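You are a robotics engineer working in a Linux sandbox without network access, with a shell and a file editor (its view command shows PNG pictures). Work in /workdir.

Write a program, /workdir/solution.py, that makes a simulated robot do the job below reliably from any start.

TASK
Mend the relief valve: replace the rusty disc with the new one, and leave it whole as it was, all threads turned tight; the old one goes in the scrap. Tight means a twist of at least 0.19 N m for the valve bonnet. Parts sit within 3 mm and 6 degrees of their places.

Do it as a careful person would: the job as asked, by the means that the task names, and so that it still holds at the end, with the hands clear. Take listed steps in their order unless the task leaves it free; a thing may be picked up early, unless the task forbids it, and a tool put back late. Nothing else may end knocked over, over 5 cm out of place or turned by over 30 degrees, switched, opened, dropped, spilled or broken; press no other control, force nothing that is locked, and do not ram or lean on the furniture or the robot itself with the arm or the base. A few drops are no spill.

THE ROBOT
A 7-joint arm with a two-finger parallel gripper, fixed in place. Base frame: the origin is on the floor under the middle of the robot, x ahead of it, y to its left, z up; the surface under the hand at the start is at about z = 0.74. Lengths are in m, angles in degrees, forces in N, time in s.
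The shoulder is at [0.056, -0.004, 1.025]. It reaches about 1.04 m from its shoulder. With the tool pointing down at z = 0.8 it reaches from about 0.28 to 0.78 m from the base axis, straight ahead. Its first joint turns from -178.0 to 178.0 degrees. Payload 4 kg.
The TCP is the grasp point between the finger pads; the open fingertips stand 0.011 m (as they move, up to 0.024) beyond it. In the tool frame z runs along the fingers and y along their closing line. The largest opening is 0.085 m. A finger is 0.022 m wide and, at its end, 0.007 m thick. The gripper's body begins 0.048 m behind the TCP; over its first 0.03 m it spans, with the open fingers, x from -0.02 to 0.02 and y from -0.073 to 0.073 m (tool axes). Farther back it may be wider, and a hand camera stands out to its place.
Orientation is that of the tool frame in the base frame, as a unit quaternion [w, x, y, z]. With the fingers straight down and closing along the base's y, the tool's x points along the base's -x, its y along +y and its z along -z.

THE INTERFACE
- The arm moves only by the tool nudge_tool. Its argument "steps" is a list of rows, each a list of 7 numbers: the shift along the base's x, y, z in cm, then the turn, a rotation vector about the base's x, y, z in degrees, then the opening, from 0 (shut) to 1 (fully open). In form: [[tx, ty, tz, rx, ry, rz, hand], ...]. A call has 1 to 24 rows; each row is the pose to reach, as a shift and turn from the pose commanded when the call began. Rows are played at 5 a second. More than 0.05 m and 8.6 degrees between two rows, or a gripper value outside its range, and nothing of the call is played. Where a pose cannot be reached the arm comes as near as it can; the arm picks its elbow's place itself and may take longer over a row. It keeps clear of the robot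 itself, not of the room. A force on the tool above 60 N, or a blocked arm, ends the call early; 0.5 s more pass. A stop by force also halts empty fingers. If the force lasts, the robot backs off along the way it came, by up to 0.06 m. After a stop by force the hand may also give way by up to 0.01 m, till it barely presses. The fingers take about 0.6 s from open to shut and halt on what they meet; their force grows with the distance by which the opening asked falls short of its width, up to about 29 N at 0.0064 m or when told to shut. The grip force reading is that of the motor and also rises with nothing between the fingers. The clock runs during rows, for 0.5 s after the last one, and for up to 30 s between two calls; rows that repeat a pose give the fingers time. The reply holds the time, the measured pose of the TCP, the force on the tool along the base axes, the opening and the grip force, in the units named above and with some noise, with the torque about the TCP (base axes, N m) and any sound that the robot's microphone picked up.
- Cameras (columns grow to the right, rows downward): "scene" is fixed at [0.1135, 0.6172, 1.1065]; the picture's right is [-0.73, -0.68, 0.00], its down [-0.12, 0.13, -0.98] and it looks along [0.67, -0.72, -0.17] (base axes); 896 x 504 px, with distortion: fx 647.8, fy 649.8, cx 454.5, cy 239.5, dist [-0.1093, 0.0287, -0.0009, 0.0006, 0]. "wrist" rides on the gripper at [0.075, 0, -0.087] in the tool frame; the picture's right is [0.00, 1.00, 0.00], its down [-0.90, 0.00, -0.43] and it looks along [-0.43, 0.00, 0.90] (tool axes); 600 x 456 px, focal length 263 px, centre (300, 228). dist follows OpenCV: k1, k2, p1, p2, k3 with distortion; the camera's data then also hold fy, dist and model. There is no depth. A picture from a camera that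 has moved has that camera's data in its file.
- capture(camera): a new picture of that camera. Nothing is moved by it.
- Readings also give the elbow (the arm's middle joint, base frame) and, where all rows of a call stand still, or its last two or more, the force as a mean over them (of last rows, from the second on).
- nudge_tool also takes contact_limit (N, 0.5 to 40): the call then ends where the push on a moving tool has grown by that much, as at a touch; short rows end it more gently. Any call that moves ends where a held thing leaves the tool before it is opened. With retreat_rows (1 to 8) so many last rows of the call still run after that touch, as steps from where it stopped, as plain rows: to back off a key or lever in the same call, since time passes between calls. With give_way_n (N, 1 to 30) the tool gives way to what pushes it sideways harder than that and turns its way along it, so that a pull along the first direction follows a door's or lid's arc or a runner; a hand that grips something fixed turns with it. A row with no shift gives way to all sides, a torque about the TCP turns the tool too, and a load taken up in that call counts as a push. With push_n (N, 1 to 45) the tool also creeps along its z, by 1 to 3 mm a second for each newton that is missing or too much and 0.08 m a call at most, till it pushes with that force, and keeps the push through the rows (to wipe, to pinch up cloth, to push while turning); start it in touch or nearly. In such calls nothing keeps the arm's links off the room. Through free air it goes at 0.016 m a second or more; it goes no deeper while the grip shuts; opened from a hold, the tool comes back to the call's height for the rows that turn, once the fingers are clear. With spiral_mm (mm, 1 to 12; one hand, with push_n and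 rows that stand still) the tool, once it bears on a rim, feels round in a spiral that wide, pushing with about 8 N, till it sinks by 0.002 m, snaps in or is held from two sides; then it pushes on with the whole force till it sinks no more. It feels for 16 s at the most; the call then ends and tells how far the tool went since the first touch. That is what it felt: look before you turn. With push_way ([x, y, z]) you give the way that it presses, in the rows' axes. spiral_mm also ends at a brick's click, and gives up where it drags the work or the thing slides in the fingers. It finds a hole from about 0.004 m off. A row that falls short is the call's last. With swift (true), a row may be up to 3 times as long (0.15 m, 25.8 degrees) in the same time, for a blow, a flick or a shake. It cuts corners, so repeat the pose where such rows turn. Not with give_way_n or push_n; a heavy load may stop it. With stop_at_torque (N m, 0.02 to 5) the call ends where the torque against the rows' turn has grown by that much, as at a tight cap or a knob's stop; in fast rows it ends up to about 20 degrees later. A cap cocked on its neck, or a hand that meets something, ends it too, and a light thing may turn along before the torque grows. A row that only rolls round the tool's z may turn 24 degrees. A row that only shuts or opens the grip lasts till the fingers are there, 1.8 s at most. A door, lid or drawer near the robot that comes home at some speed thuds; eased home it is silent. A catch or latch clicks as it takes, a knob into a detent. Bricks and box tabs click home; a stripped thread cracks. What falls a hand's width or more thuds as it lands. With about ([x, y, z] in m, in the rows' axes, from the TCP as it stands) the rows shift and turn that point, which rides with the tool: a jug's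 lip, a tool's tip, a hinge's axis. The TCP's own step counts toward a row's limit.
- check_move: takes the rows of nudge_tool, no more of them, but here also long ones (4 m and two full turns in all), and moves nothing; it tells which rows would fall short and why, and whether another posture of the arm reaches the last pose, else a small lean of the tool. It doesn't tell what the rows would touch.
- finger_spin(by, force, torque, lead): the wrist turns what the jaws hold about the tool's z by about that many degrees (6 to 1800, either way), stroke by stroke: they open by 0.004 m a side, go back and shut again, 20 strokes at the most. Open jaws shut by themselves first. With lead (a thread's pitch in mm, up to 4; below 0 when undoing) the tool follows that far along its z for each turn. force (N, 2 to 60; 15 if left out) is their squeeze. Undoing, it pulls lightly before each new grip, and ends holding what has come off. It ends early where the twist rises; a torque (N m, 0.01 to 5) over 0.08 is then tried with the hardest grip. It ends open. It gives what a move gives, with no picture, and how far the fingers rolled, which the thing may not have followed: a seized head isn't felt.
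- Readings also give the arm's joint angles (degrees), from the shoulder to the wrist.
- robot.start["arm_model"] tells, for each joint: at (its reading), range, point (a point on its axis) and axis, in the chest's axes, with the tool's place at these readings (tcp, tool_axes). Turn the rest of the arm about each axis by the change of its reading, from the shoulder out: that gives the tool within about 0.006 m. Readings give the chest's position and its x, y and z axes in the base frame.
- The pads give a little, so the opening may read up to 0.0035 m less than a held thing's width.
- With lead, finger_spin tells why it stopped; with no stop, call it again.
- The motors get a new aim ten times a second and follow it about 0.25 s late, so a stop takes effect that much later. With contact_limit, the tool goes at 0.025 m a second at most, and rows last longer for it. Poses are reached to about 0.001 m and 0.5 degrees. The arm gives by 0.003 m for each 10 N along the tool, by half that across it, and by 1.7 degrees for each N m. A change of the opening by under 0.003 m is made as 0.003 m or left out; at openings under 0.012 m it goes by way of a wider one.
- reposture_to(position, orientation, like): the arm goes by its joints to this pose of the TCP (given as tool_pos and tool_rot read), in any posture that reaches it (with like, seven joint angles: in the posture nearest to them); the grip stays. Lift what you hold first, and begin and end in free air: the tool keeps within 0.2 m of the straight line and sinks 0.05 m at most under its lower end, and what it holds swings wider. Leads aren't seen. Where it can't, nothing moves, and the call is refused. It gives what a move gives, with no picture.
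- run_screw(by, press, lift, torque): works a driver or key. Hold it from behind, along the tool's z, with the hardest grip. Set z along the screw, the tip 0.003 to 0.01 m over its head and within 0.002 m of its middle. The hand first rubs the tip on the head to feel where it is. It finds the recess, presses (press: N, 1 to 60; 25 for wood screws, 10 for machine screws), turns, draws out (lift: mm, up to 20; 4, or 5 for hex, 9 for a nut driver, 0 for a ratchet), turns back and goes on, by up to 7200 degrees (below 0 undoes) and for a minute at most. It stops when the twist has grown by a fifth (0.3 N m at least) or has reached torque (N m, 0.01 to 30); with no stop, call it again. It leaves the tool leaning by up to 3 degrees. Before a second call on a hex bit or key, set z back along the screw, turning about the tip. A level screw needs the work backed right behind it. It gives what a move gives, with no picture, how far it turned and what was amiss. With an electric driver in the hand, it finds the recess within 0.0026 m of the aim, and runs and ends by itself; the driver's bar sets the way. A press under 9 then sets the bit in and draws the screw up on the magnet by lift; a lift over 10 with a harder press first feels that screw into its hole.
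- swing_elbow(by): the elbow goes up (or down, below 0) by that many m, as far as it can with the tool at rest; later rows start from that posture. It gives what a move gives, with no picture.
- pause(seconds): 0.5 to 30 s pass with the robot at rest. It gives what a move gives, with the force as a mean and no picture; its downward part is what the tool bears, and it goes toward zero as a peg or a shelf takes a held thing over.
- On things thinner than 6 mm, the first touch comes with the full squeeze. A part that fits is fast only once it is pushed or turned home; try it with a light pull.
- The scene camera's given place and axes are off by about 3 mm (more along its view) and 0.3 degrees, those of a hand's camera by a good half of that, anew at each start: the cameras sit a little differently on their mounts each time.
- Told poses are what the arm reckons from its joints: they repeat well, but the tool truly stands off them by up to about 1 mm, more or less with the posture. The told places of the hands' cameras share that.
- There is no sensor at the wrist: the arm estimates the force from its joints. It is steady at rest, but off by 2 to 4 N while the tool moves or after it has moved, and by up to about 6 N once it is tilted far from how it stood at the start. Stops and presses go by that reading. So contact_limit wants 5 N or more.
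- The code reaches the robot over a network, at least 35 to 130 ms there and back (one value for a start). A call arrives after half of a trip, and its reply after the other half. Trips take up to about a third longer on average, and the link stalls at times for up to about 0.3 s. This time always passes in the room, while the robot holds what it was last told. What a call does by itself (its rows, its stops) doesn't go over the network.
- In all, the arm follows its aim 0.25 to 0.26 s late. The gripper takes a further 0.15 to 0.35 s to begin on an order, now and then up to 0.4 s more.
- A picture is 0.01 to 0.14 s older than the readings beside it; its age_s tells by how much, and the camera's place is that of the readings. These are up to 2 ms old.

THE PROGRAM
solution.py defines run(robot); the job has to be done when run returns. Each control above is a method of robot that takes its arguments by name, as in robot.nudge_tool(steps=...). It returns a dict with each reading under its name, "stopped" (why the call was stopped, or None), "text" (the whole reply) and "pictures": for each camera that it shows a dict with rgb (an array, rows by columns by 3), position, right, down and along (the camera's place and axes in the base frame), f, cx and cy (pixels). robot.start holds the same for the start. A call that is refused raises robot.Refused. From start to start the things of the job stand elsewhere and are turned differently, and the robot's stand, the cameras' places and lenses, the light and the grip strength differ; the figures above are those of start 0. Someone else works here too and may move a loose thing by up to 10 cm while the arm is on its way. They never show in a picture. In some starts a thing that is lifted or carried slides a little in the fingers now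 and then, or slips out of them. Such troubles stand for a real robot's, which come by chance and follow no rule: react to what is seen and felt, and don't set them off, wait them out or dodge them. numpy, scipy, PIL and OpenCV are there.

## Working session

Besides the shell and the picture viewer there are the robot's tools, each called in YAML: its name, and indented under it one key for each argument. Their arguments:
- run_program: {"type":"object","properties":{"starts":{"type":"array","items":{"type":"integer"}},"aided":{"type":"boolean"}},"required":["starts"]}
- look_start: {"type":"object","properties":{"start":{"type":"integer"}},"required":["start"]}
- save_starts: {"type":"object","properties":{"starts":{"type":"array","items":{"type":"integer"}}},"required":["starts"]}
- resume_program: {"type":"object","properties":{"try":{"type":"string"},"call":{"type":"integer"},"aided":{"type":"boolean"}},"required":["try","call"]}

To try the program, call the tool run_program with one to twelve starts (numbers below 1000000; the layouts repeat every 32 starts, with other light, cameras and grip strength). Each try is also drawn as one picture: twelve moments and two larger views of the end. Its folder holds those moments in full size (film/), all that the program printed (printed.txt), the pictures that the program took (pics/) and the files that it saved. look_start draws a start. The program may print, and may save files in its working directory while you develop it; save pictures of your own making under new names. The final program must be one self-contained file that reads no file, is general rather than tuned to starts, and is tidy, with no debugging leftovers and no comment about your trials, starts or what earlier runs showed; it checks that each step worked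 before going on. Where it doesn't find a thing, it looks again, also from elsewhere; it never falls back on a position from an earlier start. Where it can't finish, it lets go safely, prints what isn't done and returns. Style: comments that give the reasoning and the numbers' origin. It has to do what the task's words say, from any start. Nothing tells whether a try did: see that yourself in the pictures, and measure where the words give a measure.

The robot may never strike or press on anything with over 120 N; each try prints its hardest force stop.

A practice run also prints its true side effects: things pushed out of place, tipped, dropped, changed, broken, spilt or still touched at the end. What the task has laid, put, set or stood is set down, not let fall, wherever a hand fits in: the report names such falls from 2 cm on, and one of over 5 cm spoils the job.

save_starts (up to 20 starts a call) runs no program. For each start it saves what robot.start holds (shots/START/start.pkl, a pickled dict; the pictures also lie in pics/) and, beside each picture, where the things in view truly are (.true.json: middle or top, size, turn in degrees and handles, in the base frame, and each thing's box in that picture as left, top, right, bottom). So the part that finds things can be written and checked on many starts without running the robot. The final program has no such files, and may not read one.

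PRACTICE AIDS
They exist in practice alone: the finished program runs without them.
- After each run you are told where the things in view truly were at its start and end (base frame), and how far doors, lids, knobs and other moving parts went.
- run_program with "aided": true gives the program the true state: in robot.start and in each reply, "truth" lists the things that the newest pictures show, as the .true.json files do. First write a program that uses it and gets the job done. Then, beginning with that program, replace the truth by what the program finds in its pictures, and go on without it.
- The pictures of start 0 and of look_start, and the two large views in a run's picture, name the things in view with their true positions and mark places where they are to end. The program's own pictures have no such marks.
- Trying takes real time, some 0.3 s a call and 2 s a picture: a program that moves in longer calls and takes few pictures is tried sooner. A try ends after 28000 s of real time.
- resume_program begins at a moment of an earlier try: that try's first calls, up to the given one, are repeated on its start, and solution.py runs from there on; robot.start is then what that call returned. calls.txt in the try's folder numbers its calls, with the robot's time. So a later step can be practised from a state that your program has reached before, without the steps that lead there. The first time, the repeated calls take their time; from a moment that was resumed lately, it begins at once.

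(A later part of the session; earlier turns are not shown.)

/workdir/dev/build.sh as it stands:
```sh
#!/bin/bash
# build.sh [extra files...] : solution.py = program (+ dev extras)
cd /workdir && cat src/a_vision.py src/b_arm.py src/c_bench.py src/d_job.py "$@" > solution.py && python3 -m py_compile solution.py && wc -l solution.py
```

```bash
cd /workdir; cat src/c_bench.py
```

```text
# --------------------------------------------------------------------------------------------
# What stands where on the table
# --------------------------------------------------------------------------------------------

class Part:
    """A loose part. All figures are in mm and measured on the parts.

    seat: height of its base over the table when it is in the valve.
    top: for a grip from above, where on the axis it is pinched, how low the fingertips may go,
        and its width there.
    side: where it is pinched when it has fallen (near its centre of mass), and its width there.
    rests: the leans at which it can lie on a table; the second is on its side.
    """

    def __init__(self, name, shape, seat, top, side, rests):
        self.name, self.shape, self.seat, self.rests = name, shape, TABLE + seat * MM, rests
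        self.top, self.side = np.multiply(top, MM), np.multiply(side, MM)
        self.pose = None  # where it was last seen or put
        self.found = False  # whether it is believed to be there still
        self.placed = False  # whether it has been set down where it is to end
        self.ghosts = []  # places where it seemed to be, but the fingers met nothing

    def middle(self, pose=None):
        pose = pose or self.pose
        return pose.base + self.side[0] * pose.axis

    def resting(self, point, axis, support=TABLE):
        """The pose in which it rests on the support with its middle over the point."""
        base = point - self.side[0] * axis
        return Pose(np.array([base[0], base[1], support - self.shape.lowest(axis)]), axis)

    def support(self, pose=None):
        pose = pose or self.pose
        return pose.base[2] + self.shape.lowest(pose.axis)

    def points(self, pose):
        """Points on its hull."""
        local = [ring(outer, z, 8) for _, outer, low, high in self.shape.tubes
                 for z in np.linspace(low, high, int((high - low) / 0.02) + 2)]
        local.append([[0, 0, 0], [0, 0, self.shape.height]])
        return pose.base + np.vstack(local) @ frame_of(pose.axis).T

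    def posts(self, pose=None):
        """Upright cylinders (x, y, radius, top) that cover it."""
        base, axis = pose or self.pose
        return [(*(base + z * axis)[:2], outer, (base + z * axis)[2] + outer * np.hypot(*axis[:2]))
                for _, outer, low, high in self.shape.tubes
                for z in np.linspace(low, high, int((high - low) / 0.015) + 2)]


CELL = 0.005
# The part of the table's plane that the arm can reach, and a little more.
GROUND = np.stack(np.meshgrid(np.arange(0.15, 1.15, CELL), np.arange(-0.8, 0.8, CELL), [TABLE],
                              indexing="ij"), -1)[:, :, 0]
TRAY_SIZE = np.array([0.16, 0.13])
TRAY_FLOOR, TRAY_RIM = TABLE + 0.004, TABLE + 0.030
CARD_HEIGHT = 0.27


def smooth(view):
    """1 where a view shows bare table: grey, and with no step of 2 % a pixel in brightness."""
    level = np.log(cv2.GaussianBlur(view.hsv[..., 2], (0, 0), 1.3) + 0.05)
    steep = np.hypot(*np.gradient(level)) > 0.02
    return view.colour("table") * ~steep


def votes(views, mask_of, points):
    """For a 2-D array of points: how many views show the mask there, and how many see it."""
    yes = seen = 0
    for view in views:
        visible = view.sees(points.reshape(-1, 3)).reshape(points.shape[:2])
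        yes, seen = yes + visible * view.read(mask_of(view), points), seen + visible
    return yes, seen


def largest(mask):
    labels, count = ndimage.label(mask)
    return labels == 1 + np.argmax(np.bincount(labels.ravel())[1:]) if count else mask


def heights_over(balls, posts):
    """For each ball and post, the ball's middle's distance beside and above the post."""
    beside = np.linalg.norm(balls[:, None, :2] - posts[:, :2], axis=2) - posts[:, 2]
    return beside, balls[:, 2:3] - posts[:, 3]


def clearance(balls, posts):
    """The least gap between balls and posts; what is clear can also be reached from above."""
    beside, above = heights_over(balls, posts)
    gap = np.where((beside > 0) & (above > 0), np.hypot(beside, above), np.maximum(beside, above))
    return float((gap - balls[:, 3:]).min())


class Bench:
    """The valve, the tray, the parts and whatever else is in the way."""

    def __init__(self):
        disc = dict(seat=44, top=(65, 47, 6.9), side=(30, 11), rests=(0, 96.5))
        self.rusty = Part("rusty disc", RUSTY_DISC, **disc)
        self.new = Part("new disc", NEW_DISC, **disc)
        self.stack = [
            Part("spindle guide", GUIDE, 60, (21.5, 17.5, 20), (11.7, 44.6), (0, 90, 65, 142, 180)),
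            Part("lower spring plate", LOWER_PLATE, 88, (5, 1.2, 32), (5.5, 32), (0, 90, 180)),
            Part("spring", SPRING, 97, (20, 6, 28.2), (18.5, 28.2), (0, 90)),
            Part("upper spring plate", UPPER_PLATE, 130, (9.2, 1.5, 32), (9.2, 32), (0, 90, 180))]
        self.bonnet = Part("bonnet", BONNET, 63, (72, 57, 43), (45, 43), (0, 94))
        self.parts = [self.rusty, self.new, *self.stack, self.bonnet]
        self.valve = None  # foot of the valve's axis
        self.tray = None  # middle of its floor, and its yaw
        self.fixed = []  # posts that cover the valve's body and the card

    def find_valve(self, views):
        """The bonnet is looked for over everything as blue as the valve's base plate; the
        valves printed on the card don't agree with its outline from several sides."""
        yes, seen = votes(views, lambda view: view.colour("blue"), GROUND)
        labels, count = ndimage.label(ndimage.binary_closing(yes > 0.4 * seen, iterations=3))
        match, best = Match(BONNET, views), NOTHING
        for label in range(1, count + 1):
            cells = GROUND[labels == label]
            if len(cells) * CELL ** 2 > 0.002:  # a fifth of the plate
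                guess = Pose(cells.mean(0) + (BONNET_TIGHT - TABLE) * UP, UP)
                rough = match.scan(guess, lattice((50, 50, 0), 2), 1.5)
                if rough.pose:
                    best = max(best, match.fit(rough.pose, SLIDING), key=lambda s: s.merit)
        return best.pose.base * [1, 1, 0] + TABLE * UP if best.good else None

    def find_tray(self, views):
        """Lays the tray's rectangle where it covers most red and least else. Hidden parts count
        for nothing, so the hand may cover some of it."""
        yes, seen = votes(views, lambda view: view.colour("red"), GROUND + 0.017 * UP)
        red = ((2 * yes - seen) / np.maximum(seen, 1)).astype(np.float32)
        offsets = np.stack(np.meshgrid(*[np.arange(-22, 23) * CELL] * 2, indexing="ij"), -1)
        best = (0.3 * TRAY_SIZE.prod() / CELL ** 2, None)
        for yaw in range(0, 180, 5):
            sides = np.stack([toward(yaw)[:2], toward(yaw + 90)[:2]], 1)
            inside = (np.abs(offsets @ sides) < TRAY_SIZE / 2).all(-1).astype(np.float32)
            cover = cv2.filter2D(red, -1, inside, borderType=cv2.BORDER_CONSTANT)
            if cover.max() > best[0]:
                middle = GROUND[np.unravel_index(cover.argmax(), cover.shape)]
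                best = (cover.max(), (middle + (TRAY_FLOOR - TABLE) * UP, yaw))
        return best[1]

    def map_table(self, views):
        """Notes where the table is bare, and where the valve's outlet and the card stand."""
        yes, seen = votes(views, smooth, GROUND)
        bare = largest(ndimage.binary_opening(yes > 0.45 * np.maximum(seen, 1), iterations=2))
        self.room = ndimage.distance_transform_edt(np.pad(bare, 1))[1:-1, 1:-1] * CELL
        self.fixed = [(*self.valve[:2], 0.031, TABLE + BODY.height)]
        # The outlet is where brass is seen 45 mm from the axis, 35 mm above the table.
        around = self.valve + ring(0.045, 0.035, 72)
        yes, seen = votes(views, lambda view: view.colour("brass"), around[None])
        share = ndimage.uniform_filter1d(yes[0] / np.maximum(seen[0], 1), 7, mode="wrap")
        self.fixed.append((*(0.2 * self.valve + 0.8 * around[share.argmax()])[:2], 0.021,
                           TABLE + 0.056))
        yes, _ = votes(views, lambda view: view.colour("paper"), GROUND)
        card = largest(ndimage.binary_opening((yes > 0.5) & ~bare, iterations=2))
        if card.sum() * CELL ** 2 > 0.003:
            hull = cv2.convexHull(np.argwhere(card)[:, ::-1].astype(np.int32))
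            card = (cv2.fillConvexPoly(np.zeros(card.shape, np.uint8), hull, 1) > 0) & ~bare
            # It leans away from the valve at about 60 degrees; take it as steeper still.
            away = np.linalg.norm(GROUND - self.valve, axis=2)
            top = TABLE + np.minimum(0.04 + 2.5 * (away - away[card].min()), CARD_HEIGHT)
            self.fixed += [(*GROUND[i, j, :2], 0.014, top[i, j])
                           for i, j in np.argwhere(card) if i % 4 == 0 and j % 4 == 0]
        self.table = ndimage.binary_fill_holes(ndimage.binary_closing(bare, iterations=8)) & ~card

    def close_valve(self):
        """Notes that the old parts are in the valve, under the screwed-down bonnet."""
        for part in [self.rusty, *self.stack, self.bonnet]:
            part.pose, part.found = self.seat_of(part), True
        self.bonnet.pose = Pose(self.valve + (BONNET_TIGHT - TABLE) * UP, UP)

    def move_valve(self, point):
        """Corrects the place of the valve's axis, and of what sits on it."""
        shift = (point - self.valve) * [1, 1, 0]
        for part in self.others(self.bonnet):
            if self.in_valve(part):
                part.pose = Pose(part.pose.base + shift, UP)
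        self.valve = self.valve + shift

    def seat_of(self, part):
        return Pose(self.valve + (part.seat - TABLE) * UP, UP)

    def off_axis(self, point):
        return length((point - self.valve)[:2])

    def in_valve(self, part):
        return self.off_axis(part.pose.base) < 0.012 and lean_of(part.pose.axis) < 45

    def parked(self, part):
        """Whether it stands on the table, far enough from the valve not to hinder the hand."""
        return (lean_of(part.pose.axis) < 3 and abs(part.support() - TABLE) < 1.5 * MM
                and self.off_axis(part.pose.base) > 0.09)

    def in_tray(self, point, margin=0.0):
        middle, yaw = self.tray
        inside = np.abs((point - middle) @ np.stack([toward(yaw), toward(yaw + 90)], 1))
        return (inside < TRAY_SIZE / 2 - margin).all(-1)

    def others(self, part):
        return [p for p in self.parts if p is not part and p.found]

    def match(self, part, views):
        hiding = [(p.shape, p.pose) for p in self.others(part)] + [(BODY, Pose(self.valve, UP))]
        return Match(part.shape, views, hiding)

    def posts(self, part=None):
        """Everything but the part, as upright cylinders (x, y, radius, top)."""
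        middle, yaw = self.tray
        edge = np.linspace(-0.5, 0.5, 12)
        rim = [(a, b) for s in (-0.5, 0.5) for t in edge for a, b in ((s, t), (t, s))] * TRAY_SIZE
        rim = middle + rim @ np.stack([toward(yaw), toward(yaw + 90)])
        return np.array(self.fixed + [(x, y, 0.005, TRAY_RIM) for x, y, _ in rim]
                        + [post for other in self.others(part) for post in other.posts()])

    def spots(self, part):
        """Bare places for a part, nearest to the valve first.

        The hand is 0.146 wide at its knuckles and has the camera 0.1 to one side, so tall
        things need 0.13 between them and others; low ones only need room for the fingers.
        Tighter places follow after all the roomy ones.
        """
        points, room = GROUND[::2, ::2].reshape(-1, 3), self.room[::2, ::2].ravel()
        away = np.linalg.norm(points - self.valve, axis=1)
        ease = np.minimum.reduce([room / 0.05, away / 0.14,
                                  np.linalg.norm(points - self.tray[0], axis=1) / 0.16])
        for other in self.others(part):
            need = 0.13 if max(part.shape.height, other.shape.height) > 0.05 else 0.08
            ease = np.minimum(ease, np.linalg.norm((points - other.middle())[:, :2], axis=1) / need)
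        usable = (ease > 0.7) & (away < 0.5)
        return points[usable][np.argsort((away + 3 * np.maximum(1 - ease, 0))[usable])]

    def avoid(self, point):
        """Notes that something unknown lies at a place."""
        self.room = np.minimum(self.room, np.linalg.norm((GROUND - point)[..., :2], axis=2) - 0.03)

    def review(self, views):
        """What falls may knock other parts over, so those that aren't seen any more are lost."""
        on_valve = [part for part in self.parts if part.found and self.in_valve(part)]
        for part in [p for p in self.parts if p.found and self.parked(p)] + on_valve[-1:]:
            seen = self.match(part, views).scan(part.pose, lattice((3, 3, 0), 1))
            part.found = seen.good or seen.count < 60

    def candidates(self, part, views):
        """Yields the likeliest sightings of a part, anywhere on the table. It usually stands, so
        the slow search through all the ways it can lie comes second."""
        match = self.match(part, views)
        for leans in (part.rests[:1], part.rests[1:]):
            rough = [s for lean in leans for s in self.sweep(part, views, lean)]
            rough = sorted((s for s in rough if self.possible(part, s)), key=lambda s: -s.merit)
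            found = [self.refine(match, s.pose) for s in rough[:6]]
            found += [self.on_stem(part, match)] if leans[0] == 0 and part.pose else []
            found = sorted((s for s in found if self.possible(part, s)), key=lambda s: -s.merit)
            yield from [s for s in found[:1] if s.good or (leans[0] > 0 and s.edges > 0.25)]

    def sweep(self, part, views, lean):
        """Rough sightings at one lean, wherever the views show the colour of the part's widest
        piece and no bare table."""
        shape = part.shape
        widest = np.argmax(shape.tubes[:, 1])
        height = shape.tubes[widest, 2:].mean()
        lift = height * np.cos(np.radians(lean)) - shape.lowest(toward(0, lean))

        def marked(view):
            colour = view.colour(shape.materials[widest]) * (1 - smooth(view))
            size = int(view.focal * 0.014 / (view.eye[2] - TABLE)) | 1  # fills holes and faces
            return cv2.morphologyEx(colour, cv2.MORPH_CLOSE, np.ones((size, size)))

        yes, seen = votes(views, marked, GROUND + lift * UP)
        seeds = ndimage.binary_opening(yes > 0.7 * np.maximum(seen, 1), np.ones((2, 2)))
        seeds = GROUND[ndimage.binary_dilation(seeds) & self.table] + lift * UP
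        # An outline hardly changes over 40 mm, so one per tile is shifted over all its seeds.
        tiles, match = np.floor(seeds[:, :2] / 0.04), Match(shape, views)
        quarters = np.array([[-1, -1, 0], [-1, 1, 0], [1, -1, 0], [1, 1, 0]]) * CELL / 4
        for tile in np.unique(tiles, axis=0):
            places = seeds[(tiles == tile).all(1)]
            middle = places.mean(0)
            shifts = (places[:, None] - middle + quarters).reshape(-1, 3)
            yield max((match.scan(Pose(middle - height * axis, axis), shifts, 1.2)
                       for axis in self.ways(part, lean)), key=lambda s: s.merit)

    @staticmethod
    def ways(part, lean):
        """Directions for the axis at that lean, so close that no end moves by over 10 mm."""
        arm = max(part.shape.height - part.side[0], part.shape.radius)
        count = int(2 * np.pi * arm / 0.01) if 0 < lean < 180 else 1
        return [toward(360 * k / count, lean) for k in range(count)]

    @staticmethod
    def refine(match, pose):
        """Frees a resting pose: the part may lie on the base plate or lean against something."""
        near = match.scan(pose._replace(base=pose.base + 5 * MM * UP), lattice((7, 7, 6), 1.5))
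        return match.fit(match.fit(near.pose, FREE).pose, FREE)

    def on_stem(self, part, match):
        """The best sighting of the part on the valve: seated, caught higher up, or askew."""
        seat = self.seat_of(part).base
        rough = [match.scan(Pose(seat + rise * UP, UP), lattice((2, 2, 2), 1))
                 for rise in np.arange(0, 0.09, 0.005)]
        rough += [match.scan(Pose(seat + 4 * MM * UP, toward(azimuth, lean)),
                             lattice((6, 6, 4), 2), 1.2)
                  for lean in (8, 16, 24, 32) for azimuth in range(0, 360, 480 // lean)]
        rough = sorted(rough, key=lambda s: -s.merit)[:3]
        return max((match.fit(match.fit(s.pose, FREE).pose, FREE) for s in rough),
                   key=lambda s: s.merit)

    def possible(self, part, sighting):
        """Rules out weak sightings and those of something that is known to be there."""
        if sighting.merit <= 0:
            return False
        middle = part.middle(sighting.pose)
        taken = [p.middle() for p in self.others(part) if not self.in_valve(p)] + part.ghosts
        in_body = self.off_axis(middle) < 0.025 and middle[2] < TABLE + 0.045
        return not in_body and all(length(middle - place) > 0.012 for place in taken)

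    def identify(self, part, views, guess):
        """How a part lies, from close views of the place where it was sighted."""
        match = self.match(part, views)
        rough = [match.scan(part.resting(part.middle(guess), axis, TABLE + 4 * MM),
                            lattice((14, 14, 4), 2), 1.5)
                 for lean in part.rests for axis in self.ways(part, lean)]
        rough = sorted((s for s in rough if s.pose), key=lambda s: -s.merit)
        found = [self.refine(match, pose) for pose in [guess] + [s.pose for s in rough[:6]]]
        if self.off_axis(guess.base) < 0.03:
            found.append(self.on_stem(part, match))
        best = max((s for s in found if self.possible(part, s)), key=lambda s: s.merit,
                   default=NOTHING)
        if not best.good:
            return None
        pose = best.pose
        # The spring's ends are alike, and it is easier to stand up with its top towards the robot.
        if part.shape is SPRING and pose.axis @ toward(heading_of(pose.base) + 180, 10) < 0:
            pose = Pose(pose.base + SPRING.height * pose.axis, -pose.axis)
        # Two views give a lean to some degrees and a height to about 1 mm. What comes that close
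        # to a known way of resting is taken to rest so, which is more exact.
        lean = min(part.rests, key=lambda rest: abs(rest - lean_of(pose.axis)))
        if abs(lean - lean_of(pose.axis)) > 6:
            return pose
        support = part.support(pose)
        support = min((TABLE, part.seat), key=lambda level: abs(level - support))
        if abs(support - part.support(pose)) > 2 * MM:
            support = part.support(pose)
        pose = part.resting(part.middle(pose), toward(azimuth_of(pose.axis), lean), support)
        return match.fit(pose, SLIDING).pose or pose
```

```bash
cd /workdir; sed -n 1,420p src/d_job.py
```

```text
# --------------------------------------------------------------------------------------------
# The job
# --------------------------------------------------------------------------------------------

class Grip(namedtuple("Grip", "yaw tilt pinch height width spare")):
    """The point at that height on the part's axis comes to lie at pinch in the tool frame.
    width is the part's there, and the fingers come open by spare more."""

    def hand(self, pose):
        hand = Hand(pose.base + self.height * pose.axis, self.yaw, self.tilt)
        return hand.shifted(-hand.axes @ self.pinch)

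    def reaches(self, points):
        """Whether the arm can hold the part upright at each of the points with this grip."""
        return all(self._replace(yaw=heading_of(point)).hand(Pose(point, UP)).reachable()
                   for point in points)


SPARES = (0.022, 0.012)  # the wider opening forgives more, the narrower one needs less room
TWIST = 0.3  # N m; the task's 0.19 and a margin, and less than the fingers slip at

# A part in the hand: its pose in the tool frame and the grip that it was taken with.
Hold = namedtuple("Hold", "part pose grip")


def pinch_point(width, limits):
    """The point farthest inside the pads that keeps their corners off what is below.

    limits are pairs of a tilt of the hand and the room below the pinched point at that tilt.
    Gives the point in the tool frame and its distance from the pads' edges, or None.
    """
    aside = np.arange(-8.5, 8.6, 0.5) * MM
    depth = np.full(len(aside), 18 * MM)  # the middle of the pads
    for tilt, room in limits:
        sin, cos = np.sin(np.radians(tilt)), np.cos(np.radians(tilt))
        depth = np.minimum(depth, (room - PAD * abs(sin) - aside * sin) / cos)
    inside = np.minimum(PAD - np.abs(aside), depth)
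    best = np.argmax(inside - 0.3 * np.abs(aside))
    if inside[best] < 2.2 * MM:
        best = np.argmax(inside)
    if inside[best] < 2.2 * MM:
        return None
    return np.array([aside[best], 0, fingertip(width) - depth[best]]), inside[best]


class Job:
    def __init__(self, robot):
        self.arm, self.bench = Arm(robot), Bench()
        self.white = self.mount = None  # the table's colour and the camera's seat
        self.hold = None
        self.doubt = 0.0  # how much lower than believed the held part may hang
        self.misses = []  # place and yaw of the grips in which the fingers met something else
        self.tight = False

    # ---- looking ----

    def look(self):
        return View(*self.arm.shoot(), self.white, self.mount)

    def survey(self):
        """Looks the table over from above the card's height and finds valve, tray and disc."""
        arm, bench, shots = self.arm, self.bench, []
        arm.go(arm.aim.raised(max(1.12 - arm.tcp[2], 0)))
        for x, sides in ((0.53, (-0.15, 0.25)), (0.45, (0.45, -0.4)), (0.6, (-0.05, 0.12))):
            # Tilted by 30 degrees the camera sees the far half of the table, by 5 the near one.
            for y, tilt in zip(np.repeat(sides, 2), (5, 30, 30, 5)):
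                hand = Hand(np.array([x, y, 1.12]), 0.5 * heading_of(np.array([x, y, 0])), tilt)
                if shots:
                    arm.go(hand)
                else:
                    arm.reposture(hand)
                shots.append(arm.shoot())
            self.white = table_colour([shot[0]["rgb"] for shot in shots])
            views = [View(*shot, self.white, NOMINAL_MOUNT) for shot in shots]
            self.mount = calibrate(views)
            bench.valve, bench.tray = bench.find_valve(views), bench.find_tray(views)
            if bench.valve is not None and bench.tray is not None:
                break
        else:
            raise GiveUp("the valve or the scrap tray was not found")
        bench.map_table(views)
        bench.close_valve()
        self.search(bench.new, views)

    def look_at(self, point, distance, aside):
        """Two views of a point from that far along the fingers, from its left and right."""
        views, posts = [], self.bench.posts()
        for side in (aside, -aside):
            for tilt in range(0 if distance < 0.2 else 15, 60, 5):
                hand = Hand(point, heading_of(point), tilt)
                hand = hand.shifted(hand.axes @ [0, side, -distance])
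                hand = hand.raised(max(self.lift_needed(hand, posts, 0), 0))
                if hand.reachable():
                    self.travel(hand)
                    views.append(self.look())
                    break
        return views

    def search(self, part, views=None):
        """Finds a part and how it lies: first around its last place, then all over the table."""
        bench = self.bench
        part.placed = False
        last = bench.valve if part.pose is None else part.middle() * [1, 1, 0] + TABLE * UP
        places = [(last, 0.27), (last, 0.17)] + [(np.array([x, y, TABLE]), 0.27) for x, y in (
            (0.55, 0.05), (0.75, 0.3), (0.45, 0.45), (0.45, -0.35), (0.75, -0.2), (0.8, 0.05))]
        # Twice round, since it may still have been rolling.
        for k, (place, distance) in enumerate(2 * places):
            views = views or self.look_at(place, distance, 0.07)
            if k == 0:
                bench.review(views)
            for sighting in bench.candidates(part, views):
                close = self.look_at(part.middle(sighting.pose), 0.11, 0.05)
                pose = bench.identify(part, close, sighting.pose)
                if pose:
                    part.pose, part.found = pose, True
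                    return
            views = None
        raise GiveUp(f"the {part.name} was not found")

    def sight(self, part, reach):
        """Corrects the part's place on its support from one view; it may be off by reach mm."""
        match = self.bench.match(part, [self.look()])
        sighting = match.fit(match.scan(part.pose, lattice((reach, reach, 0), 0.6)).pose, SLIDING)
        if not sighting.good:
            part.found = False
            raise Upset(f"the {part.name} is not where it was")
        part.pose = sighting.pose

    def sits_at(self, part, height):
        """Whether a picture shows the part on the valve's axis, at most 2.4 mm above a height.
        A picture is good to about 1 mm for this, and what has caught sits 4.5 mm high or more."""
        bench = self.bench
        match = bench.match(part, [self.look()])
        rough = match.scan(Pose(bench.valve + (height - TABLE) * UP, UP), lattice((0, 0, 7), 0.5))
        seen = match.fit(rough.pose, RISING)
        return (seen.good and seen.pose.base[2] < height + 2.4 * MM
                and bench.off_axis(seen.pose.base) < 2 * MM)

    # ---- moving about ----

    def held_pose(self, hand=None):
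        tcp, axes = (hand.tcp, hand.axes) if hand else (self.arm.tcp, self.arm.tool)
        return Pose(tcp + axes @ self.hold.pose.base, axes @ self.hold.pose.axis)

    def lift_needed(self, hand, posts, floor):
        """How much higher the hand has to be to pass 20 mm beside or 10 mm above the posts,
        and floor above the table, with what it holds."""
        balls = hand.balls(self.arm.width)
        if self.hold:
            points = self.hold.part.points(self.held_pose(hand)) - self.doubt * UP
            balls = np.vstack([balls, np.column_stack([points, np.zeros(len(points))])])
        beside, above = heights_over(balls, posts)
        short = np.where(beside < balls[:, 3:] + 0.02, balls[:, 3:] + 0.01 - above, -1.0)
        return max(short.max(), (TABLE + floor + balls[:, 3] - balls[:, 2]).max())

    def route(self, goal):
        """The poses in which the hand passes over everything on its way to above the goal.

        The empty hand stays above the tallest loose part, wherever that may have been moved.
        A part is carried low, so that it wouldn't fall far, but with 25 mm more over loose
        things in case it slides down in the fingers.
        """
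        start = self.arm.aim
        posts = self.bench.posts(self.hold and self.hold.part)
        posts[np.linalg.norm(posts[:, :2] - self.bench.valve[:2], axis=1) > 0.01, 3] += 0.025
        way = length((goal.tcp - start.tcp)[:2])
        turn = np.hypot(goal.yaw - start.yaw, goal.tilt - start.tilt)
        step = 0.015 if self.hold else 0.03
        count = int(max(way / step, turn / 6)) + 1
        path = [start.between(goal, k / count) for k in range(count + 1)]
        floor = 0.045 if self.hold else 0.135
        need = np.array([hand.tcp[2] + self.lift_needed(hand, posts, floor) for hand in path])
        need[[0, -1]] = np.maximum(need[[0, -1]], [start.tcp[2], goal.tcp[2]])
        # One hump without dips, and with slopes that one row can climb.
        need = np.minimum(np.maximum.accumulate(need), np.maximum.accumulate(need[::-1])[::-1])
        apart = np.abs(np.subtract.outer(np.arange(count + 1), np.arange(count + 1)))
        need = (need - step * apart).max(1)
        return [hand.raised(z - hand.tcp[2]) for hand, z in zip(path, need)]

    def travel(self, goal):
        """Goes up, along the route and down, with a halt at each corner so that none is cut."""
        arm, path, step = self.arm, self.route(goal), 0.015 if self.hold else 0.03
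        if path[0].tcp[2] > arm.aim.tcp[2] + MM:
            arm.go(path[0], step)
        arm.follow(path[1:])
        if path[-1].tcp[2] > goal.tcp[2] + MM:
            arm.go(goal, step)

    def can_visit(self, hand):
        """Whether the arm can get to a pose and from there up to the height it travels at."""
        path = self.route(hand.raised(0.04))
        return self.arm.can(path[::len(path) // 20 + 1]
                            + [path[-1], hand, hand.raised(max(0.92 - hand.tcp[2], 0.04))])

    def unwind(self):
        """Gets the arm out of an awkward posture, well above everything."""
        tcp = np.array([*self.arm.tcp[:2], max(self.arm.tcp[2], 1.0)])
        hands = [Hand(tcp, heading_of(tcp), tilt) for tilt in range(15, 76, 10)]
        self.arm.reposture(next((hand for hand in hands if hand.reachable()), hands[-1]))

    # ---- choosing grips ----
    # Grips are offered with a bonus. It is counted in m, like the room around the hand.

    def top_grips(self, part, ends):
        """Grips from above, for a part that stands or is in the valve. The less tilt the better,
        as long as the arm also reaches the poses in ends with it."""
        (height, floor, width), (base, axis) = part.top, part.pose
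        yaws = heading_of(base) + np.arange(-120, 121, 15)
        if lean_of(axis) > 3:
            yaws = [near_heading(azimuth_of(axis) + turn, base) for turn in (0, 180)]
        elif self.bench.in_valve(part):
            yaws = [heading_of(base)]
        for tilt in range(0, 45, 5):
            pinch = pinch_point(width, [(tilt, height - floor)])
            for yaw, spare in product(yaws if pinch else [], SPARES):
                grip = Grip(yaw, tilt, pinch[0], height, width, spare)
                yield 0.008 * grip.reaches(ends) - tilt * 0.1 * MM, grip

    @staticmethod
    def side_grips(part, pose, lean):
        """Grips with which a fallen part can be turned to a lean.

        The fingers close across the part's axis, so tilting the hand turns it. The hand can't
        lie flat on the table, so a quarter turn is shared between picking and putting.
        """
        (height, width), now = part.side, lean_of(pose.axis)
        after = part.resting(pose.base, toward(0, lean))
        rooms = [part.middle(p)[2] - part.support(p) - 1.2 * MM for p in (pose, after)]
        ways = [(azimuth_of(pose.axis), 1), (azimuth_of(pose.axis) + 180, -1)]
        if now > 177:
            ways = product(range(0, 360, 30), (1, -1))
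        own = np.array(part.posts(pose))
        for (yaw, sign), tilt in product(ways, range(-60, 61, 3)):
            end = tilt + sign * (now - lean)
            pinch = abs(end) < 65 and pinch_point(width, zip((tilt, end), rooms))
            for spare in SPARES if pinch else []:
                grip = Grip(near_heading(yaw, pose.base), tilt, pinch[0], height, width, spare)
                put = grip._replace(tilt=end).hand(after)
                if (put.headroom(width + spare)[1] > TABLE + 3 * MM
                        and clearance(grip.hand(pose).balls(width)[12:], own) > 0):
                    yield 0.5 * min(pinch[1], 0.006) - abs(tilt + end) * 0.02 * MM, grip

    @staticmethod
    def end_grips(part):
        """A short part that has rolled up against something can still be taken by its ends."""
        (base, axis), width = part.pose, part.shape.height
        if width < 0.05 and abs(lean_of(axis) - 90) < 5:
            room = base[2] - part.support() - 1.2 * MM
            for turn, tilt in product((90, -90), range(-30, 31, 15)):
                pinch = pinch_point(width, [(tilt, room), (0, room)])
                yaw = near_heading(azimuth_of(axis) + turn, base)
                yield -abs(tilt) * 0.04 * MM, Grip(yaw, tilt, pinch[0], width / 2, width, 0.016)

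    @staticmethod
    def better_leans(part, pose):
        """The leans worth turning a part to, best first: upright, then on its side."""
        return [lean for lean in part.rests[:2] if lean == 0 or lean < lean_of(pose.axis) - 20]

    def turning_grips(self, part, pose):
        """Grips that bring a fallen part nearer to upright."""
        for lean in self.better_leans(part, pose):
            for bonus, grip in self.side_grips(part, pose, lean):
                yield bonus + (0.010 if lean == 0 else 0.007), grip

    def ranked(self, part, pose, offers):
        """(score, gap around the hand, grip) for the offered grips within reach, best first."""
        posts, ranked = self.bench.posts(part), []
        missed = [yaw for place, yaw in self.misses if length(place - part.middle(pose)) < 0.01]
        for bonus, grip in offers:
            hand, opening = grip.hand(pose), grip.width + grip.spare
            if not (hand.reachable() and hand.raised(max(0.91 - hand.tcp[2], 0.02)).reachable()):
                continue
            gap = 0.025 if self.bench.in_valve(part) else min(
                clearance(hand.balls(opening), posts),
                hand.headroom(opening)[1] - part.support(pose))
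            # The first 8 mm of room count most, and a bonus is of no use without any.
            score = (min(gap, 0.008) + 0.2 * min(gap, 0.025) + 0.2 * grip.spare
                     + (bonus if gap > 3 * MM else min(bonus, 0))
                     - abs(grip.yaw - heading_of(hand.tcp)) * 0.02 * MM
                     - 0.012 * sum(abs(wrap(2 * (grip.yaw - yaw))) < 70 for yaw in missed))
            ranked.append((score, gap, grip))
        return sorted(ranked, key=lambda entry: -entry[0])

    def choose(self, part, offers):
        """The best of the offered grips that the arm can carry out from where it is."""
        self.arm.raise_elbow()
        refused = []
        for _, _, grip in self.ranked(part, part.pose, offers):
            if all(abs(grip.yaw - g.yaw) > 20 or abs(grip.tilt - g.tilt) > 4 for g in refused):
                if self.can_visit(grip.hand(part.pose)):
                    return grip
                refused.append(grip)
        part.found = False
        raise Upset(f"the {part.name} is out of reach")

    # ---- picking and putting ----

    def approach(self, part, grip):
        """Brings the open fingers around a part, looking on the way and when they are there."""
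        arm = self.arm
        opening = grip.width + grip.spare
        arm.open(opening)
        hand = grip.hand(part.pose)
        top = part.points(part.pose)[:, 2].max()
        rise = max(top + 0.015 - hand.headroom(opening)[0], 0.035)
        self.travel(hand.raised(rise))
        self.sight(part, 12)
        arm.go(grip.hand(part.pose).raised(rise))
        # Stopping 3 mm early keeps the fingertips off the table until the last look is done.
        # If they land on something low, like the base plate, a shallower grip may still do.
        landed = not arm.feel(-(rise - 3 * MM) * UP, 0.005)
        if landed:
            arm.go(arm.aim.raised(MM))
            pinched = part.pose.base + grip.height * part.pose.axis
            if (pinched - arm.tcp) @ arm.tool[:, 2] > fingertip(grip.width) - 2 * MM:
                self.misses.append((part.middle(), grip.yaw))
                part.found = False
                raise Upset("the fingers met something on their way down")
        self.sight(part, 8)
        shift = grip.hand(part.pose).tcp - arm.aim.tcp
        if abs(shift @ arm.tool[:, 1]) > grip.spare / 2:
            raise Upset(f"the {part.name} is no longer between the fingers")
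        arm.feel(shift * [1, 1, not landed], 0.0015)

    def pick(self, part, grip):
        """Takes a part and notes how it sits in the hand while it still rests on its support."""
        arm = self.arm
        self.approach(part, grip)
        part.placed = False
        if not arm.grip(grip.width):
            part.found = False
            part.ghosts = [part.middle()] if arm.width < grip.width - 5 * MM else []
            self.misses.append((part.middle(), grip.yaw))
            raise Upset(f"the fingers did not close on the {part.name}")
        # The pads centre the part and square it up.
        (base, axis), across = part.pose, arm.tool[:, 1]
        pinched = base + grip.height * axis
        pinched = pinched - ((pinched - arm.tcp) @ across) * across
        if abs(axis @ across) < 0.7:
            axis = unit(axis - (axis @ across) * across)
        part.pose = Pose(pinched - grip.height * axis, axis)
        self.sight(part, 3)
        base, axis = part.pose
        self.hold = Hold(part, Pose((base - arm.tcp) @ arm.tool, axis @ arm.tool), grip)
        self.doubt, part.ghosts = 0.0, []
        arm.go(arm.aim.raised(0.01), 0.003)

    def check_hold(self):
        """Looks at the part in the hand. False if it has slid; the hold is then brought up to
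        date."""
        arm, (part, _, grip) = self.arm, self.hold
        view = self.look()
        if not arm.gripping:
            raise Upset(f"the {part.name} has left the hand")
        match, expected = self.bench.match(part, [view]), self.held_pose()
        same = match.fit(expected, SLIDING)
        if same.good and length(same.pose.base - expected.base) < 1.2 * MM:
            self.doubt = 0.0
            return True
        # The pads leave it free to slide between them and to swing about the closing line.
        pinch, rough = arm.tcp + arm.tool @ grip.pinch, []
        shifts = lattice((8, 0, 6), 1) @ arm.tool.T
        for swing, slide in product(range(-60, 61, 3), np.arange(0, 0.06, 0.012)):
            turn = Rotation.from_rotvec(swing * arm.tool[:, 1], degrees=True)
            base = pinch + turn.apply(expected.base - pinch - slide * UP)
            rough.append(match.scan(Pose(base, turn.apply(expected.axis)), shifts, 1.2))
        best = max((match.fit(s.pose, (3, 0.3, 3, 0.1, 4, 0.1), arm.tool)
                    for s in sorted(rough, key=lambda s: -s.merit)[:5]), key=lambda s: s.merit)
        if best.good:
            pose = Pose((best.pose.base - arm.tcp) @ arm.tool, best.pose.axis @ arm.tool)
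            self.hold = self.hold._replace(pose=pose)
        # What can't be made out may have slid to its very end.
        self.doubt = 0.0 if best.good else part.shape.height / 2
        return False

    def hand_for(self, point, lean=0.0, turn=0.0, support=TABLE):
        """The pose of the hand that rests the held part at a lean, with its middle over point.
        turn is the hand's yaw from pointing away from the robot."""
        part, (base, axis), _ = self.hold
        # The tilt that stands it up; no tilt does that to a part that is held by its ends.
        upright = np.degrees(np.arctan2(axis[0], -axis[2])) if abs(axis[1]) < 0.7 else 90.0
        tilt = min((wrap(upright - lean), wrap(upright + lean)), key=abs)
        hand = Hand(np.zeros(3), heading_of(point) + turn, tilt)
        rest = part.resting(point, hand.axes @ axis, support)
        return hand.shifted(rest.base - hand.axes @ base)

    def lift_clear(self):
        """Draws the held part straight up until it is clear of all that is below it."""
        arm, posts = self.arm, self.bench.posts(self.hold.part)
        for _ in range(3):
            arm.go(arm.aim.raised(max(self.lift_needed(arm.aim, posts, 0.03), 0)), 0.012)
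            if self.check_hold():
                return

    def let_go(self):
        part, _, grip = self.hold
        part.pose, self.hold = self.held_pose(), None
        self.arm.open(grip.width + grip.spare)
        return part

    def set_down(self, hand, support):
        """Lowers the held part from above the pose hand until it bears, lets go, and looks
        whether it stays as it was put."""
        arm = self.arm
        early = not arm.feel((hand.tcp[2] + 5 * MM - arm.tcp[2]) * UP, 0.005)
        if early and arm.tcp[2] > hand.tcp[2] + 8 * MM and self.check_hold():
            self.bench.avoid(self.hold.part.middle(self.held_pose()))
            raise Upset("something is in the way")
        if not early and arm.feel(-0.03 * UP, 0.0015):
            raise Upset("the part met nothing where it should bear")
        part = self.let_go()
        part.pose = part.resting(part.middle(), part.pose.axis, support)
        if lean_of(part.pose.axis) < 10:
            part.pose = part.resting(part.middle(), UP, support)
            self.sight(part, 6)
        else:
            part.found = False  # it may roll or tip, so it gets a proper look
        return part
```

```bash
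cd /workdir; sed -n 421,1000p src/d_job.py
```

```text
    def plan_set_aside(self):
        """Where and how to put the held part down: upright if the grip allows, else so that
        the next grip can turn it further."""
        part, _, grip = self.hold
        now = self.held_pose()
        as_it_is = min(part.rests, key=lambda rest: abs(rest - lean_of(now.axis)))
        posts, spots = self.bench.posts(part), self.bench.spots(part)
        opening = grip.width + grip.spare

        def suits(hand, lean):
            if not (hand.reachable() and hand.raised(max(0.92 - hand.tcp[2], 0.05)).reachable()
                    and clearance(hand.balls(opening), posts) > 0.015):
                return False
            pose = self.held_pose(hand)
            onward = self.ranked(part, pose, self.turning_grips(part, pose) if lean else [])
            return (not lean or any(gap > 0.006 and abs(g.yaw - heading_of(pose.base)) < 100
                                    for _, gap, g in onward)) and self.can_visit(hand)

        for lean in self.better_leans(part, now) + [as_it_is]:
            corner, rest = self.hand_for(now.base, lean).headroom(grip.width)
            if lean == as_it_is or (corner > TABLE - MM and rest > TABLE + MM):
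                for spot, turn in product(spots[::7 if lean else 1], (0, 45, -45, 90, -90, 135, -135)):
                    if suits(self.hand_for(spot, lean, turn), lean):
                        return self.hand_for(spot, lean, turn)
        raise GiveUp(f"there is no place to put the {part.name} down")

    def set_aside(self):
        """Puts the held part on a free spot of the table."""
        for _ in range(3):
            self.lift_clear()
            hand = self.plan_set_aside()
            self.travel(hand.raised(0.04 + self.doubt))
            if self.check_hold() or self.doubt:
                break
        self.set_down(hand, TABLE)

    def scrap(self):
        """Stands the held part in the middle of the tray, which may have been moved."""
        bench = self.bench
        self.lift_clear()
        # The first look is from high enough to pass over the rim, wherever that is now.
        for rise in (0.07, 0.04):
            for _ in range(4):
                hand = self.hand_for(bench.tray[0], support=TRAY_FLOOR)
                if not hand.raised(rise + self.doubt).reachable():
                    raise Upset("the tray can't be reached with this grip")
                self.travel(hand.raised(rise + self.doubt))
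                aimed_at, bench.tray = bench.tray[0], self.refind_tray()
                if bench.in_tray(aimed_at, 0.045):
                    break
        if not self.check_hold():
            raise Upset("the rusty disc has slid in the fingers")
        part = self.set_down(hand, TRAY_FLOOR)
        part.placed = bool(bench.in_tray(part.middle(), 0.02))

    def refind_tray(self):
        bench = self.bench
        tray = (bench.find_tray([self.look()])
                or bench.find_tray(self.look_at(bench.tray[0], 0.27, 0.07)))
        if not tray:
            raise GiveUp("the scrap tray is gone")
        return tray

    def insert(self):
        """Lowers the held part onto its seat in the valve."""
        arm, bench, part = self.arm, self.bench, self.hold.part
        seat = bench.seat_of(part).base

        def still_in_place():
            if not self.check_hold():
                raise Upset(f"the {part.name} has slid in the fingers")

        if not bench.in_valve(part):
            seated = self.hand_for(seat, support=part.seat)
            above = seated.raised(self.lift_needed(seated, bench.posts(part), 0))
            # A part that hangs lower than it did would strike the valve, so there is a look
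            # just beside it, and the last stretch is felt along.
            side = (part.shape.radius + 0.04) * unit((arm.tcp - above.tcp) * [1, 1, 0])
            self.travel(above.shifted(side))
            still_in_place()
            if not arm.feel(-side, 0.005):
                arm.go(above.shifted(side), 0.01)
                raise Upset(f"the {part.name} touched the valve from the side")
        still_in_place()
        # Where it catches on an edge, try around: first by a little more than a plate's play.
        for offset in [np.zeros(3), *ring(0.7 * MM, 0, 4), *ring(1.5 * MM, 0, 8)]:
            arm.centre(self.hold.pose.base, seat + offset)
            arm.feel((seat[2] - 3 * MM - self.held_pose().base[2]) * UP, 0.0015)
            if self.held_pose().base[2] < seat[2] + 2.4 * MM:
                break
            if not offset.any():
                still_in_place()
            arm.go(arm.aim.raised(3 * MM))
        else:
            # The part below may have been knocked askew, so that one is looked at again.
            for below in [p for p in bench.others(part) if bench.in_valve(p)][-1:]:
                below.found = False
            raise Upset(f"the {part.name} does not go in")
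        self.let_go()
        part.pose = bench.seat_of(part)
        part.found = part.placed = self.sits_at(part, part.seat)

    def transfer(self, part, goal):
        """Takes a part one step towards the "table", the "tray" or the "valve"."""
        bench = self.bench
        upright = lean_of(part.pose.axis) < 3
        if not (upright or bench.in_valve(part)):
            offers = [*self.turning_grips(part, part.pose), *self.end_grips(part),
                      *self.side_grips(part, part.pose, lean_of(part.pose.axis))]
            self.pick(part, self.choose(part, offers))
            return self.set_aside()
        # A disc has to be held above the valve's neck, and the others above the disc's stem.
        ends = [bench.valve + (0.11 if part in (bench.rusty, bench.new) else 0.17) * UP]
        ends += [bench.tray[0] + 0.07 * UP] if goal == "tray" else []
        grip = self.choose(part, self.top_grips(part, ends))
        self.pick(part, grip)
        if goal == "table" or not (upright and grip.reaches(ends)):
            self.set_aside()
        elif goal == "tray":
            self.scrap()
        else:
            self.insert()

    def next_transfer(self):
        """The part to move next and where to, going by how things are now. None at the end."""
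        bench = self.bench
        order = [bench.new, *bench.stack, bench.bonnet]
        on_valve = [part for part in bench.parts if bench.in_valve(part)]
        for part in bench.parts:
            if not (part.placed or part in on_valve or bench.parked(part)):
                return part, "table"
        if on_valve != order[:len(on_valve)] or not all(p.placed for p in on_valve[:-1]):
            return on_valve[-1], "tray" if on_valve[-1] is bench.rusty else "table"
        if not bench.rusty.placed:
            return bench.rusty, "tray"
        return next(((part, "valve") for part in order if not part.placed), None)

    def swap_discs(self):
        """Takes the valve apart and builds it up again, which is twelve transfers at best."""
        for _ in range(60):
            self.catch_up()
            transfer = self.next_transfer()
            if transfer is None:
                return
            self.transfer(*transfer)
        raise GiveUp("the parts don't stay where they are put")

    # ---- the thread ----

    def straddle_bonnet(self):
        """Puts the open hand upright around the bonnet on the valve."""
        bonnet = self.bench.bonnet
        grip = self.choose(bonnet, self.top_grips(bonnet, [bonnet.pose.base + 0.07 * UP]))
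        self.approach(bonnet, grip)
        self.arm.go(grip._replace(tilt=0).hand(bonnet.pose), 0.01)
        return grip

    def release_bonnet(self, grip):
        self.arm.open(grip.width + grip.spare)
        self.arm.roll(grip.yaw - self.arm.aim.yaw)
        self.arm.raise_elbow()

    def stroke(self, grip, by, **options):
        """Turns the bonnet with a new grip, following its thread. Gives the angle turned."""
        arm = self.arm
        arm.open(grip.width + 0.016)
        arm.roll(grip.yaw - by / 2 - arm.aim.yaw)
        arm.centre(np.zeros(3), self.bench.valve)
        if not arm.grip(grip.width):
            raise Upset("the fingers did not close on the bonnet")
        start = arm.aim.yaw
        arm.roll(by, PITCH * by / 360, **options)
        return arm.aim.yaw - start

    def unscrew(self):
        """Turns the bonnet off its thread and leaves it sitting loose."""
        bench = self.bench
        grip = self.straddle_bonnet()
        # This close look, in the posture that the arm works in, gives the valve's axis best.
        bench.move_valve(bench.bonnet.pose.base)
        # Four strokes make the thread's three turns and 20 degrees more.
        for k in range(10):
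            self.stroke(grip, 275 if k < 4 else 120)
            if k >= 3 and self.comes_up():
                bench.bonnet.pose, bench.bonnet.placed = bench.seat_of(bench.bonnet), False
                return self.release_bonnet(grip)
        raise GiveUp("the bonnet does not come off")

    def comes_up(self):
        """A light pull of about 15 N: a free bonnet follows the hand, and one that is still in
        its thread lets it rise by less than 1 mm."""
        arm = self.arm
        start, height = arm.aim, arm.tcp[2]
        try:
            arm.go(start.raised(7 * MM), 0.002)
        except Upset:  # it has slid out of the fingers, so it was free
            return True
        free = arm.tcp[2] - height > 3 * MM
        arm.go(start, 0.002)
        return free

    def screw_on(self):
        """Turns the bonnet down its thread, and notes whether it came tight."""
        arm, bench = self.arm, self.bench
        grip = self.straddle_bonnet()
        # Quick strokes up to 80 degrees before the thread's end. The torque reading wanders by
        # 0.2 N m, so it takes three strokes in a row without headway to mean anything.
        turned, stalls = 0.0, 0
        while turned < 970 and stalls < 3:
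            step = -self.stroke(grip, -min(275, 1000 - turned), stop_at_torque=TWIST)
            turned, stalls = turned + step, stalls + 1 if step < 30 else 0
        # The rest is done by feel, and has to be felt twice. Should weak fingers slip before
        # they reach the twist, a lower one that still is over the task's is asked for.
        felt = 0
        for twist in [TWIST] * 5 + [0.24] * 3:
            felt = felt + 1 if arm.spin(180, twist, PITCH) else 0
            if felt == 2:
                break
        self.release_bonnet(grip)
        # A crossed thread is hard to turn too, but leaves the bonnet high.
        self.tight = felt == 2 and self.sits_at(bench.bonnet, BONNET_TIGHT)

    # ---- the whole ----

    def catch_up(self):
        """Empties the hand and finds all the parts that are lost."""
        if self.hold:
            self.set_aside()
        while lost := [part for part in self.bench.parts if not part.found]:
            self.search(lost[0])

    def recover(self):
        """After an upset: keeps what is still held, else frees the hand and lets things settle."""
        arm, stuck = self.arm, "out of reach" in self.arm.text
        if self.hold and not arm.gripping:
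            self.hold.part.pose, self.hold.part.found, self.hold = self.held_pose(), False, None
        if not self.hold:
            arm.open(arm.width + 0.012)
            arm.wait(2.0)
        if stuck:
            self.unwind()

    def persist(self, step, tries):
        """Does a step, and after an upset goes on with it from how things are then."""
        for _ in range(tries):
            try:
                if self.bench.valve is not None and self.bench.bonnet.pose:
                    self.catch_up()
                return step()
            except Upset as upset:
                reason = upset
                self.recover()
        raise GiveUp(reason)

    def mend(self):
        self.persist(self.survey, 3)
        # If the bonnet runs wrong, it is undone and set on afresh.
        for _ in range(3):
            self.persist(self.unscrew, 3)
            self.persist(self.swap_discs, 40)
            self.persist(self.screw_on, 3)
            if self.tight:
                return
        raise GiveUp("the bonnet did not come tight")

    def undone(self):
        bench = self.bench
        todo = [f"fit the {part.name}" for part in bench.parts[1:] if not part.placed]
        return (["scrap the rusty disc"] * (not bench.rusty.placed) + todo
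                + ["tighten the bonnet"] * (not self.tight))

    def withdraw(self):
        """Sets down whatever is held and takes the hand up, clear of everything."""
        arm = self.arm
        try:
            if self.hold and arm.gripping:
                self.set_aside()
        except (Upset, GiveUp):
            if self.hold and arm.gripping:
                arm.feel(-0.25 * UP, 0.003)
        if arm.gripping:
            arm.open(arm.width + 0.016)
        above = arm.aim.raised(max(0.97 - arm.tcp[2], 0))
        hands = [above._replace(tilt=tilt) for tilt in (above.tilt, 10, 25, 40)]
        arm.go(next((hand for hand in hands if arm.can([hand])), above), 0.02)


def run(robot):
    job = Job(robot)
    try:
        job.mend()
        print("The valve has its new disc and is tight; the rusty disc is in the scrap.")
    except (GiveUp, Upset, robot.Refused) as reason:
        print(f"Stopped: {reason}. Not done: {'; '.join(job.undone())}.")
    try:
        job.withdraw()
    except (Upset, robot.Refused) as reason:
        print(f"The hand could not be taken clear: {reason}.")
```

```bash
cd /workdir; dev/build.sh dev/harness.py; nproc; free -g
```

```text
1847 solution.py
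2
               total        used        free      shared  buff/cache   available
Mem:               3           0           3           0           0           3
Swap:              0           0           0
```

run_program:
  starts: [5,12,13,14,15,16]
  aided: true

```text
start 5: the program ran to its end; ended at 714 s after 496 calls; force stops 0; side effects: none; picture: runs/014_start5/film.png
truly, at the start (base frame, m): new disc middle [0.555, 0.1, 0.792], turned 174.0 degrees; valve bonnet middle [0.68, 0.1, 0.858], turned -90.0 degrees; scrap top [0.69, -0.21, 0.744], turned -90.0 degrees; scrap tray middle [0.69, -0.21, 0.755], turned -90.0 degrees
truly, at the end (base frame, m): valve bonnet middle [0.68, 0.1, 0.858], turned 20.0 degrees; rusty disc middle [0.69, -0.21, 0.796], turned -117.0 degrees; scrap top [0.69, -0.21, 0.744], turned -90.0 degrees; relief valve leaflet middle [0.936, 0.19, 0.873], turned -73.0 degrees; scrap tray middle [0.69, -0.21, 0.755], turned -90.0 degrees
The valve has its new disc and is tight; the rusty disc is in the scrap.
t=714 views=92 ['515 the upper spring plate has slid in the fingers']

start 12: the program ran to its end; ended at 717 s after 496 calls; force stops 0; side effects: none; picture: runs/014_start12/film.png
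truly, at the start (base frame, m): new disc middle [0.618, 0.008, 0.792], turned 86.0 degrees; valve bonnet middle [0.68, 0.15, 0.858], turned -90.0 degrees; scrap tray middle [0.69, -0.16, 0.755], turned -90.0 degrees
truly, at the end (base frame, m): valve bonnet middle [0.68, 0.15, 0.858], turned -84.0 degrees; rusty disc middle [0.69, -0.161, 0.796], turned -118.0 degrees; scrap top [0.69, -0.16, 0.744], turned -90.0 degrees; relief valve leaflet middle [0.966, 0.194, 0.873], turned -91.0 degrees; scrap tray middle [0.69, -0.16, 0.755], turned -90.0 degrees
The valve has its new disc and is tight; the rusty disc is in the scrap.
t=717 views=92 ['425 the lower spring plate has slid in the fingers']

start 13: the program ran to its end; ended at 458 s after 347 calls; force stops 0; side effects: none; picture: runs/014_start13/film.png
truly, at the start (base frame, m): new disc middle [0.592, 0.185, 0.792], turned -29.0 degrees; valve bonnet middle [0.68, 0.1, 0.858], turned -90.0 degrees; scrap top [0.69, -0.21, 0.744], turned -90.0 degrees
truly, at the end (base frame, m): new disc middle [0.592, 0.185, 0.792], turned -29.0 degrees; spindle guide middle [0.68, 0.1, 0.813], turned -90.0 degrees; spring plate middle [0.68, 0.1, 0.835], turned -90.0 degrees; valve spring middle [0.68, 0.1, 0.856], turned -90.0 degrees; spring plate middle [0.68, 0.1, 0.877], turned -90.0 degrees; valve bonnet middle [0.58, 0.0, 0.8], turned 7.0 degrees; rusty disc middle [0.68, 0.1, 0.835], turned -90.0 degrees; scrap top [0.69, -0.21, 0.744], turned -90.0 degrees; relief valve leaflet middle [0.921, 0.162, 0.873], turned -78.0 degrees; scrap tray middle [0.69, -0.21, 0.755], turned -90.0 degrees
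Stopped: the spring was not found. Not done: scrap the rusty disc; fit the new disc; fit the spindle guide; fit the lower spring plate; fit the spring; fit the upper spring plate; fit the bonnet; tighten the bonnet.
t=458 views=81 ['129 stopped in row 6: the held thing left the tool; ', '182 the fingers did not close on the upper spring pl', '269 the spring is not where it was', '456 the spring was not found']

start 14: the program ran to its end; ended at 682 s after 481 calls; force stops 0; side effects: none; picture: runs/014_start14/film.png
truly, at the start (base frame, m): new disc middle [0.53, 0.047, 0.792], turned -20.0 degrees; valve bonnet middle [0.68, 0.05, 0.858], turned -90.0 degrees; scrap top [0.69, -0.26, 0.744], turned -90.0 degrees
truly, at the end (base frame, m): valve bonnet middle [0.68, 0.05, 0.858], turned -71.0 degrees; rusty disc middle [0.69, -0.261, 0.796], turned -116.0 degrees; scrap top [0.69, -0.26, 0.744], turned -90.0 degrees; relief valve leaflet middle [0.944, 0.14, 0.873], turned -99.0 degrees; scrap tray middle [0.69, -0.26, 0.755], turned -90.0 degrees
The valve has its new disc and is tight; the rusty disc is in the scrap.
t=682 views=90 ['394 the lower spring plate is not where it was']

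start 15: the program ran to its end; ended at 658 s after 457 calls; force stops 0; side effects: none; picture: runs/014_start15/film.png
truly, at the start (base frame, m): new disc middle [0.783, 0.108, 0.792], turned 40.0 degrees; valve bonnet middle [0.68, 0.2, 0.858], turned -90.0 degrees; scrap top [0.69, -0.11, 0.744], turned -90.0 degrees; scrap tray middle [0.69, -0.11, 0.755], turned -90.0 degrees
truly, at the end (base frame, m): valve bonnet middle [0.68, 0.2, 0.858], turned -88.0 degrees; rusty disc middle [0.691, -0.11, 0.796], turned -118.0 degrees; scrap top [0.69, -0.11, 0.744], turned -90.0 degrees; relief valve leaflet middle [0.956, 0.244, 0.873], turned -89.0 degrees; scrap tray middle [0.69, -0.11, 0.755], turned -90.0 degrees
The valve has its new disc and is tight; the rusty disc is in the scrap.
t=658 views=85 []

start 16: the program ran to its end; ended at 747 s after 538 calls; force stops 0; side effects: none; picture: runs/014_start16/film.png
truly, at the start (base frame, m): new disc middle [0.8, -0.111, 0.792], turned 111.0 degrees; valve bonnet middle [0.68, 0.1, 0.858], turned -90.0 degrees; scrap top [0.69, -0.21, 0.744], turned -90.0 degrees
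truly, at the end (base frame, m): valve bonnet middle [0.68, 0.1, 0.858], turned 20.0 degrees; rusty disc middle [0.691, -0.21, 0.796], turned -117.0 degrees; scrap top [0.69, -0.21, 0.744], turned -90.0 degrees; relief valve leaflet middle [0.889, 0.169, 0.873], turned -73.0 degrees; scrap tray middle [0.69, -0.21, 0.755], turned -90.0 degrees
The valve has its new disc and is tight; the rusty disc is in the scrap.
t=747 views=100 ['197 stopped in row 10: the held thing left the tool;', '418 the spindle guide is not where it was']
```

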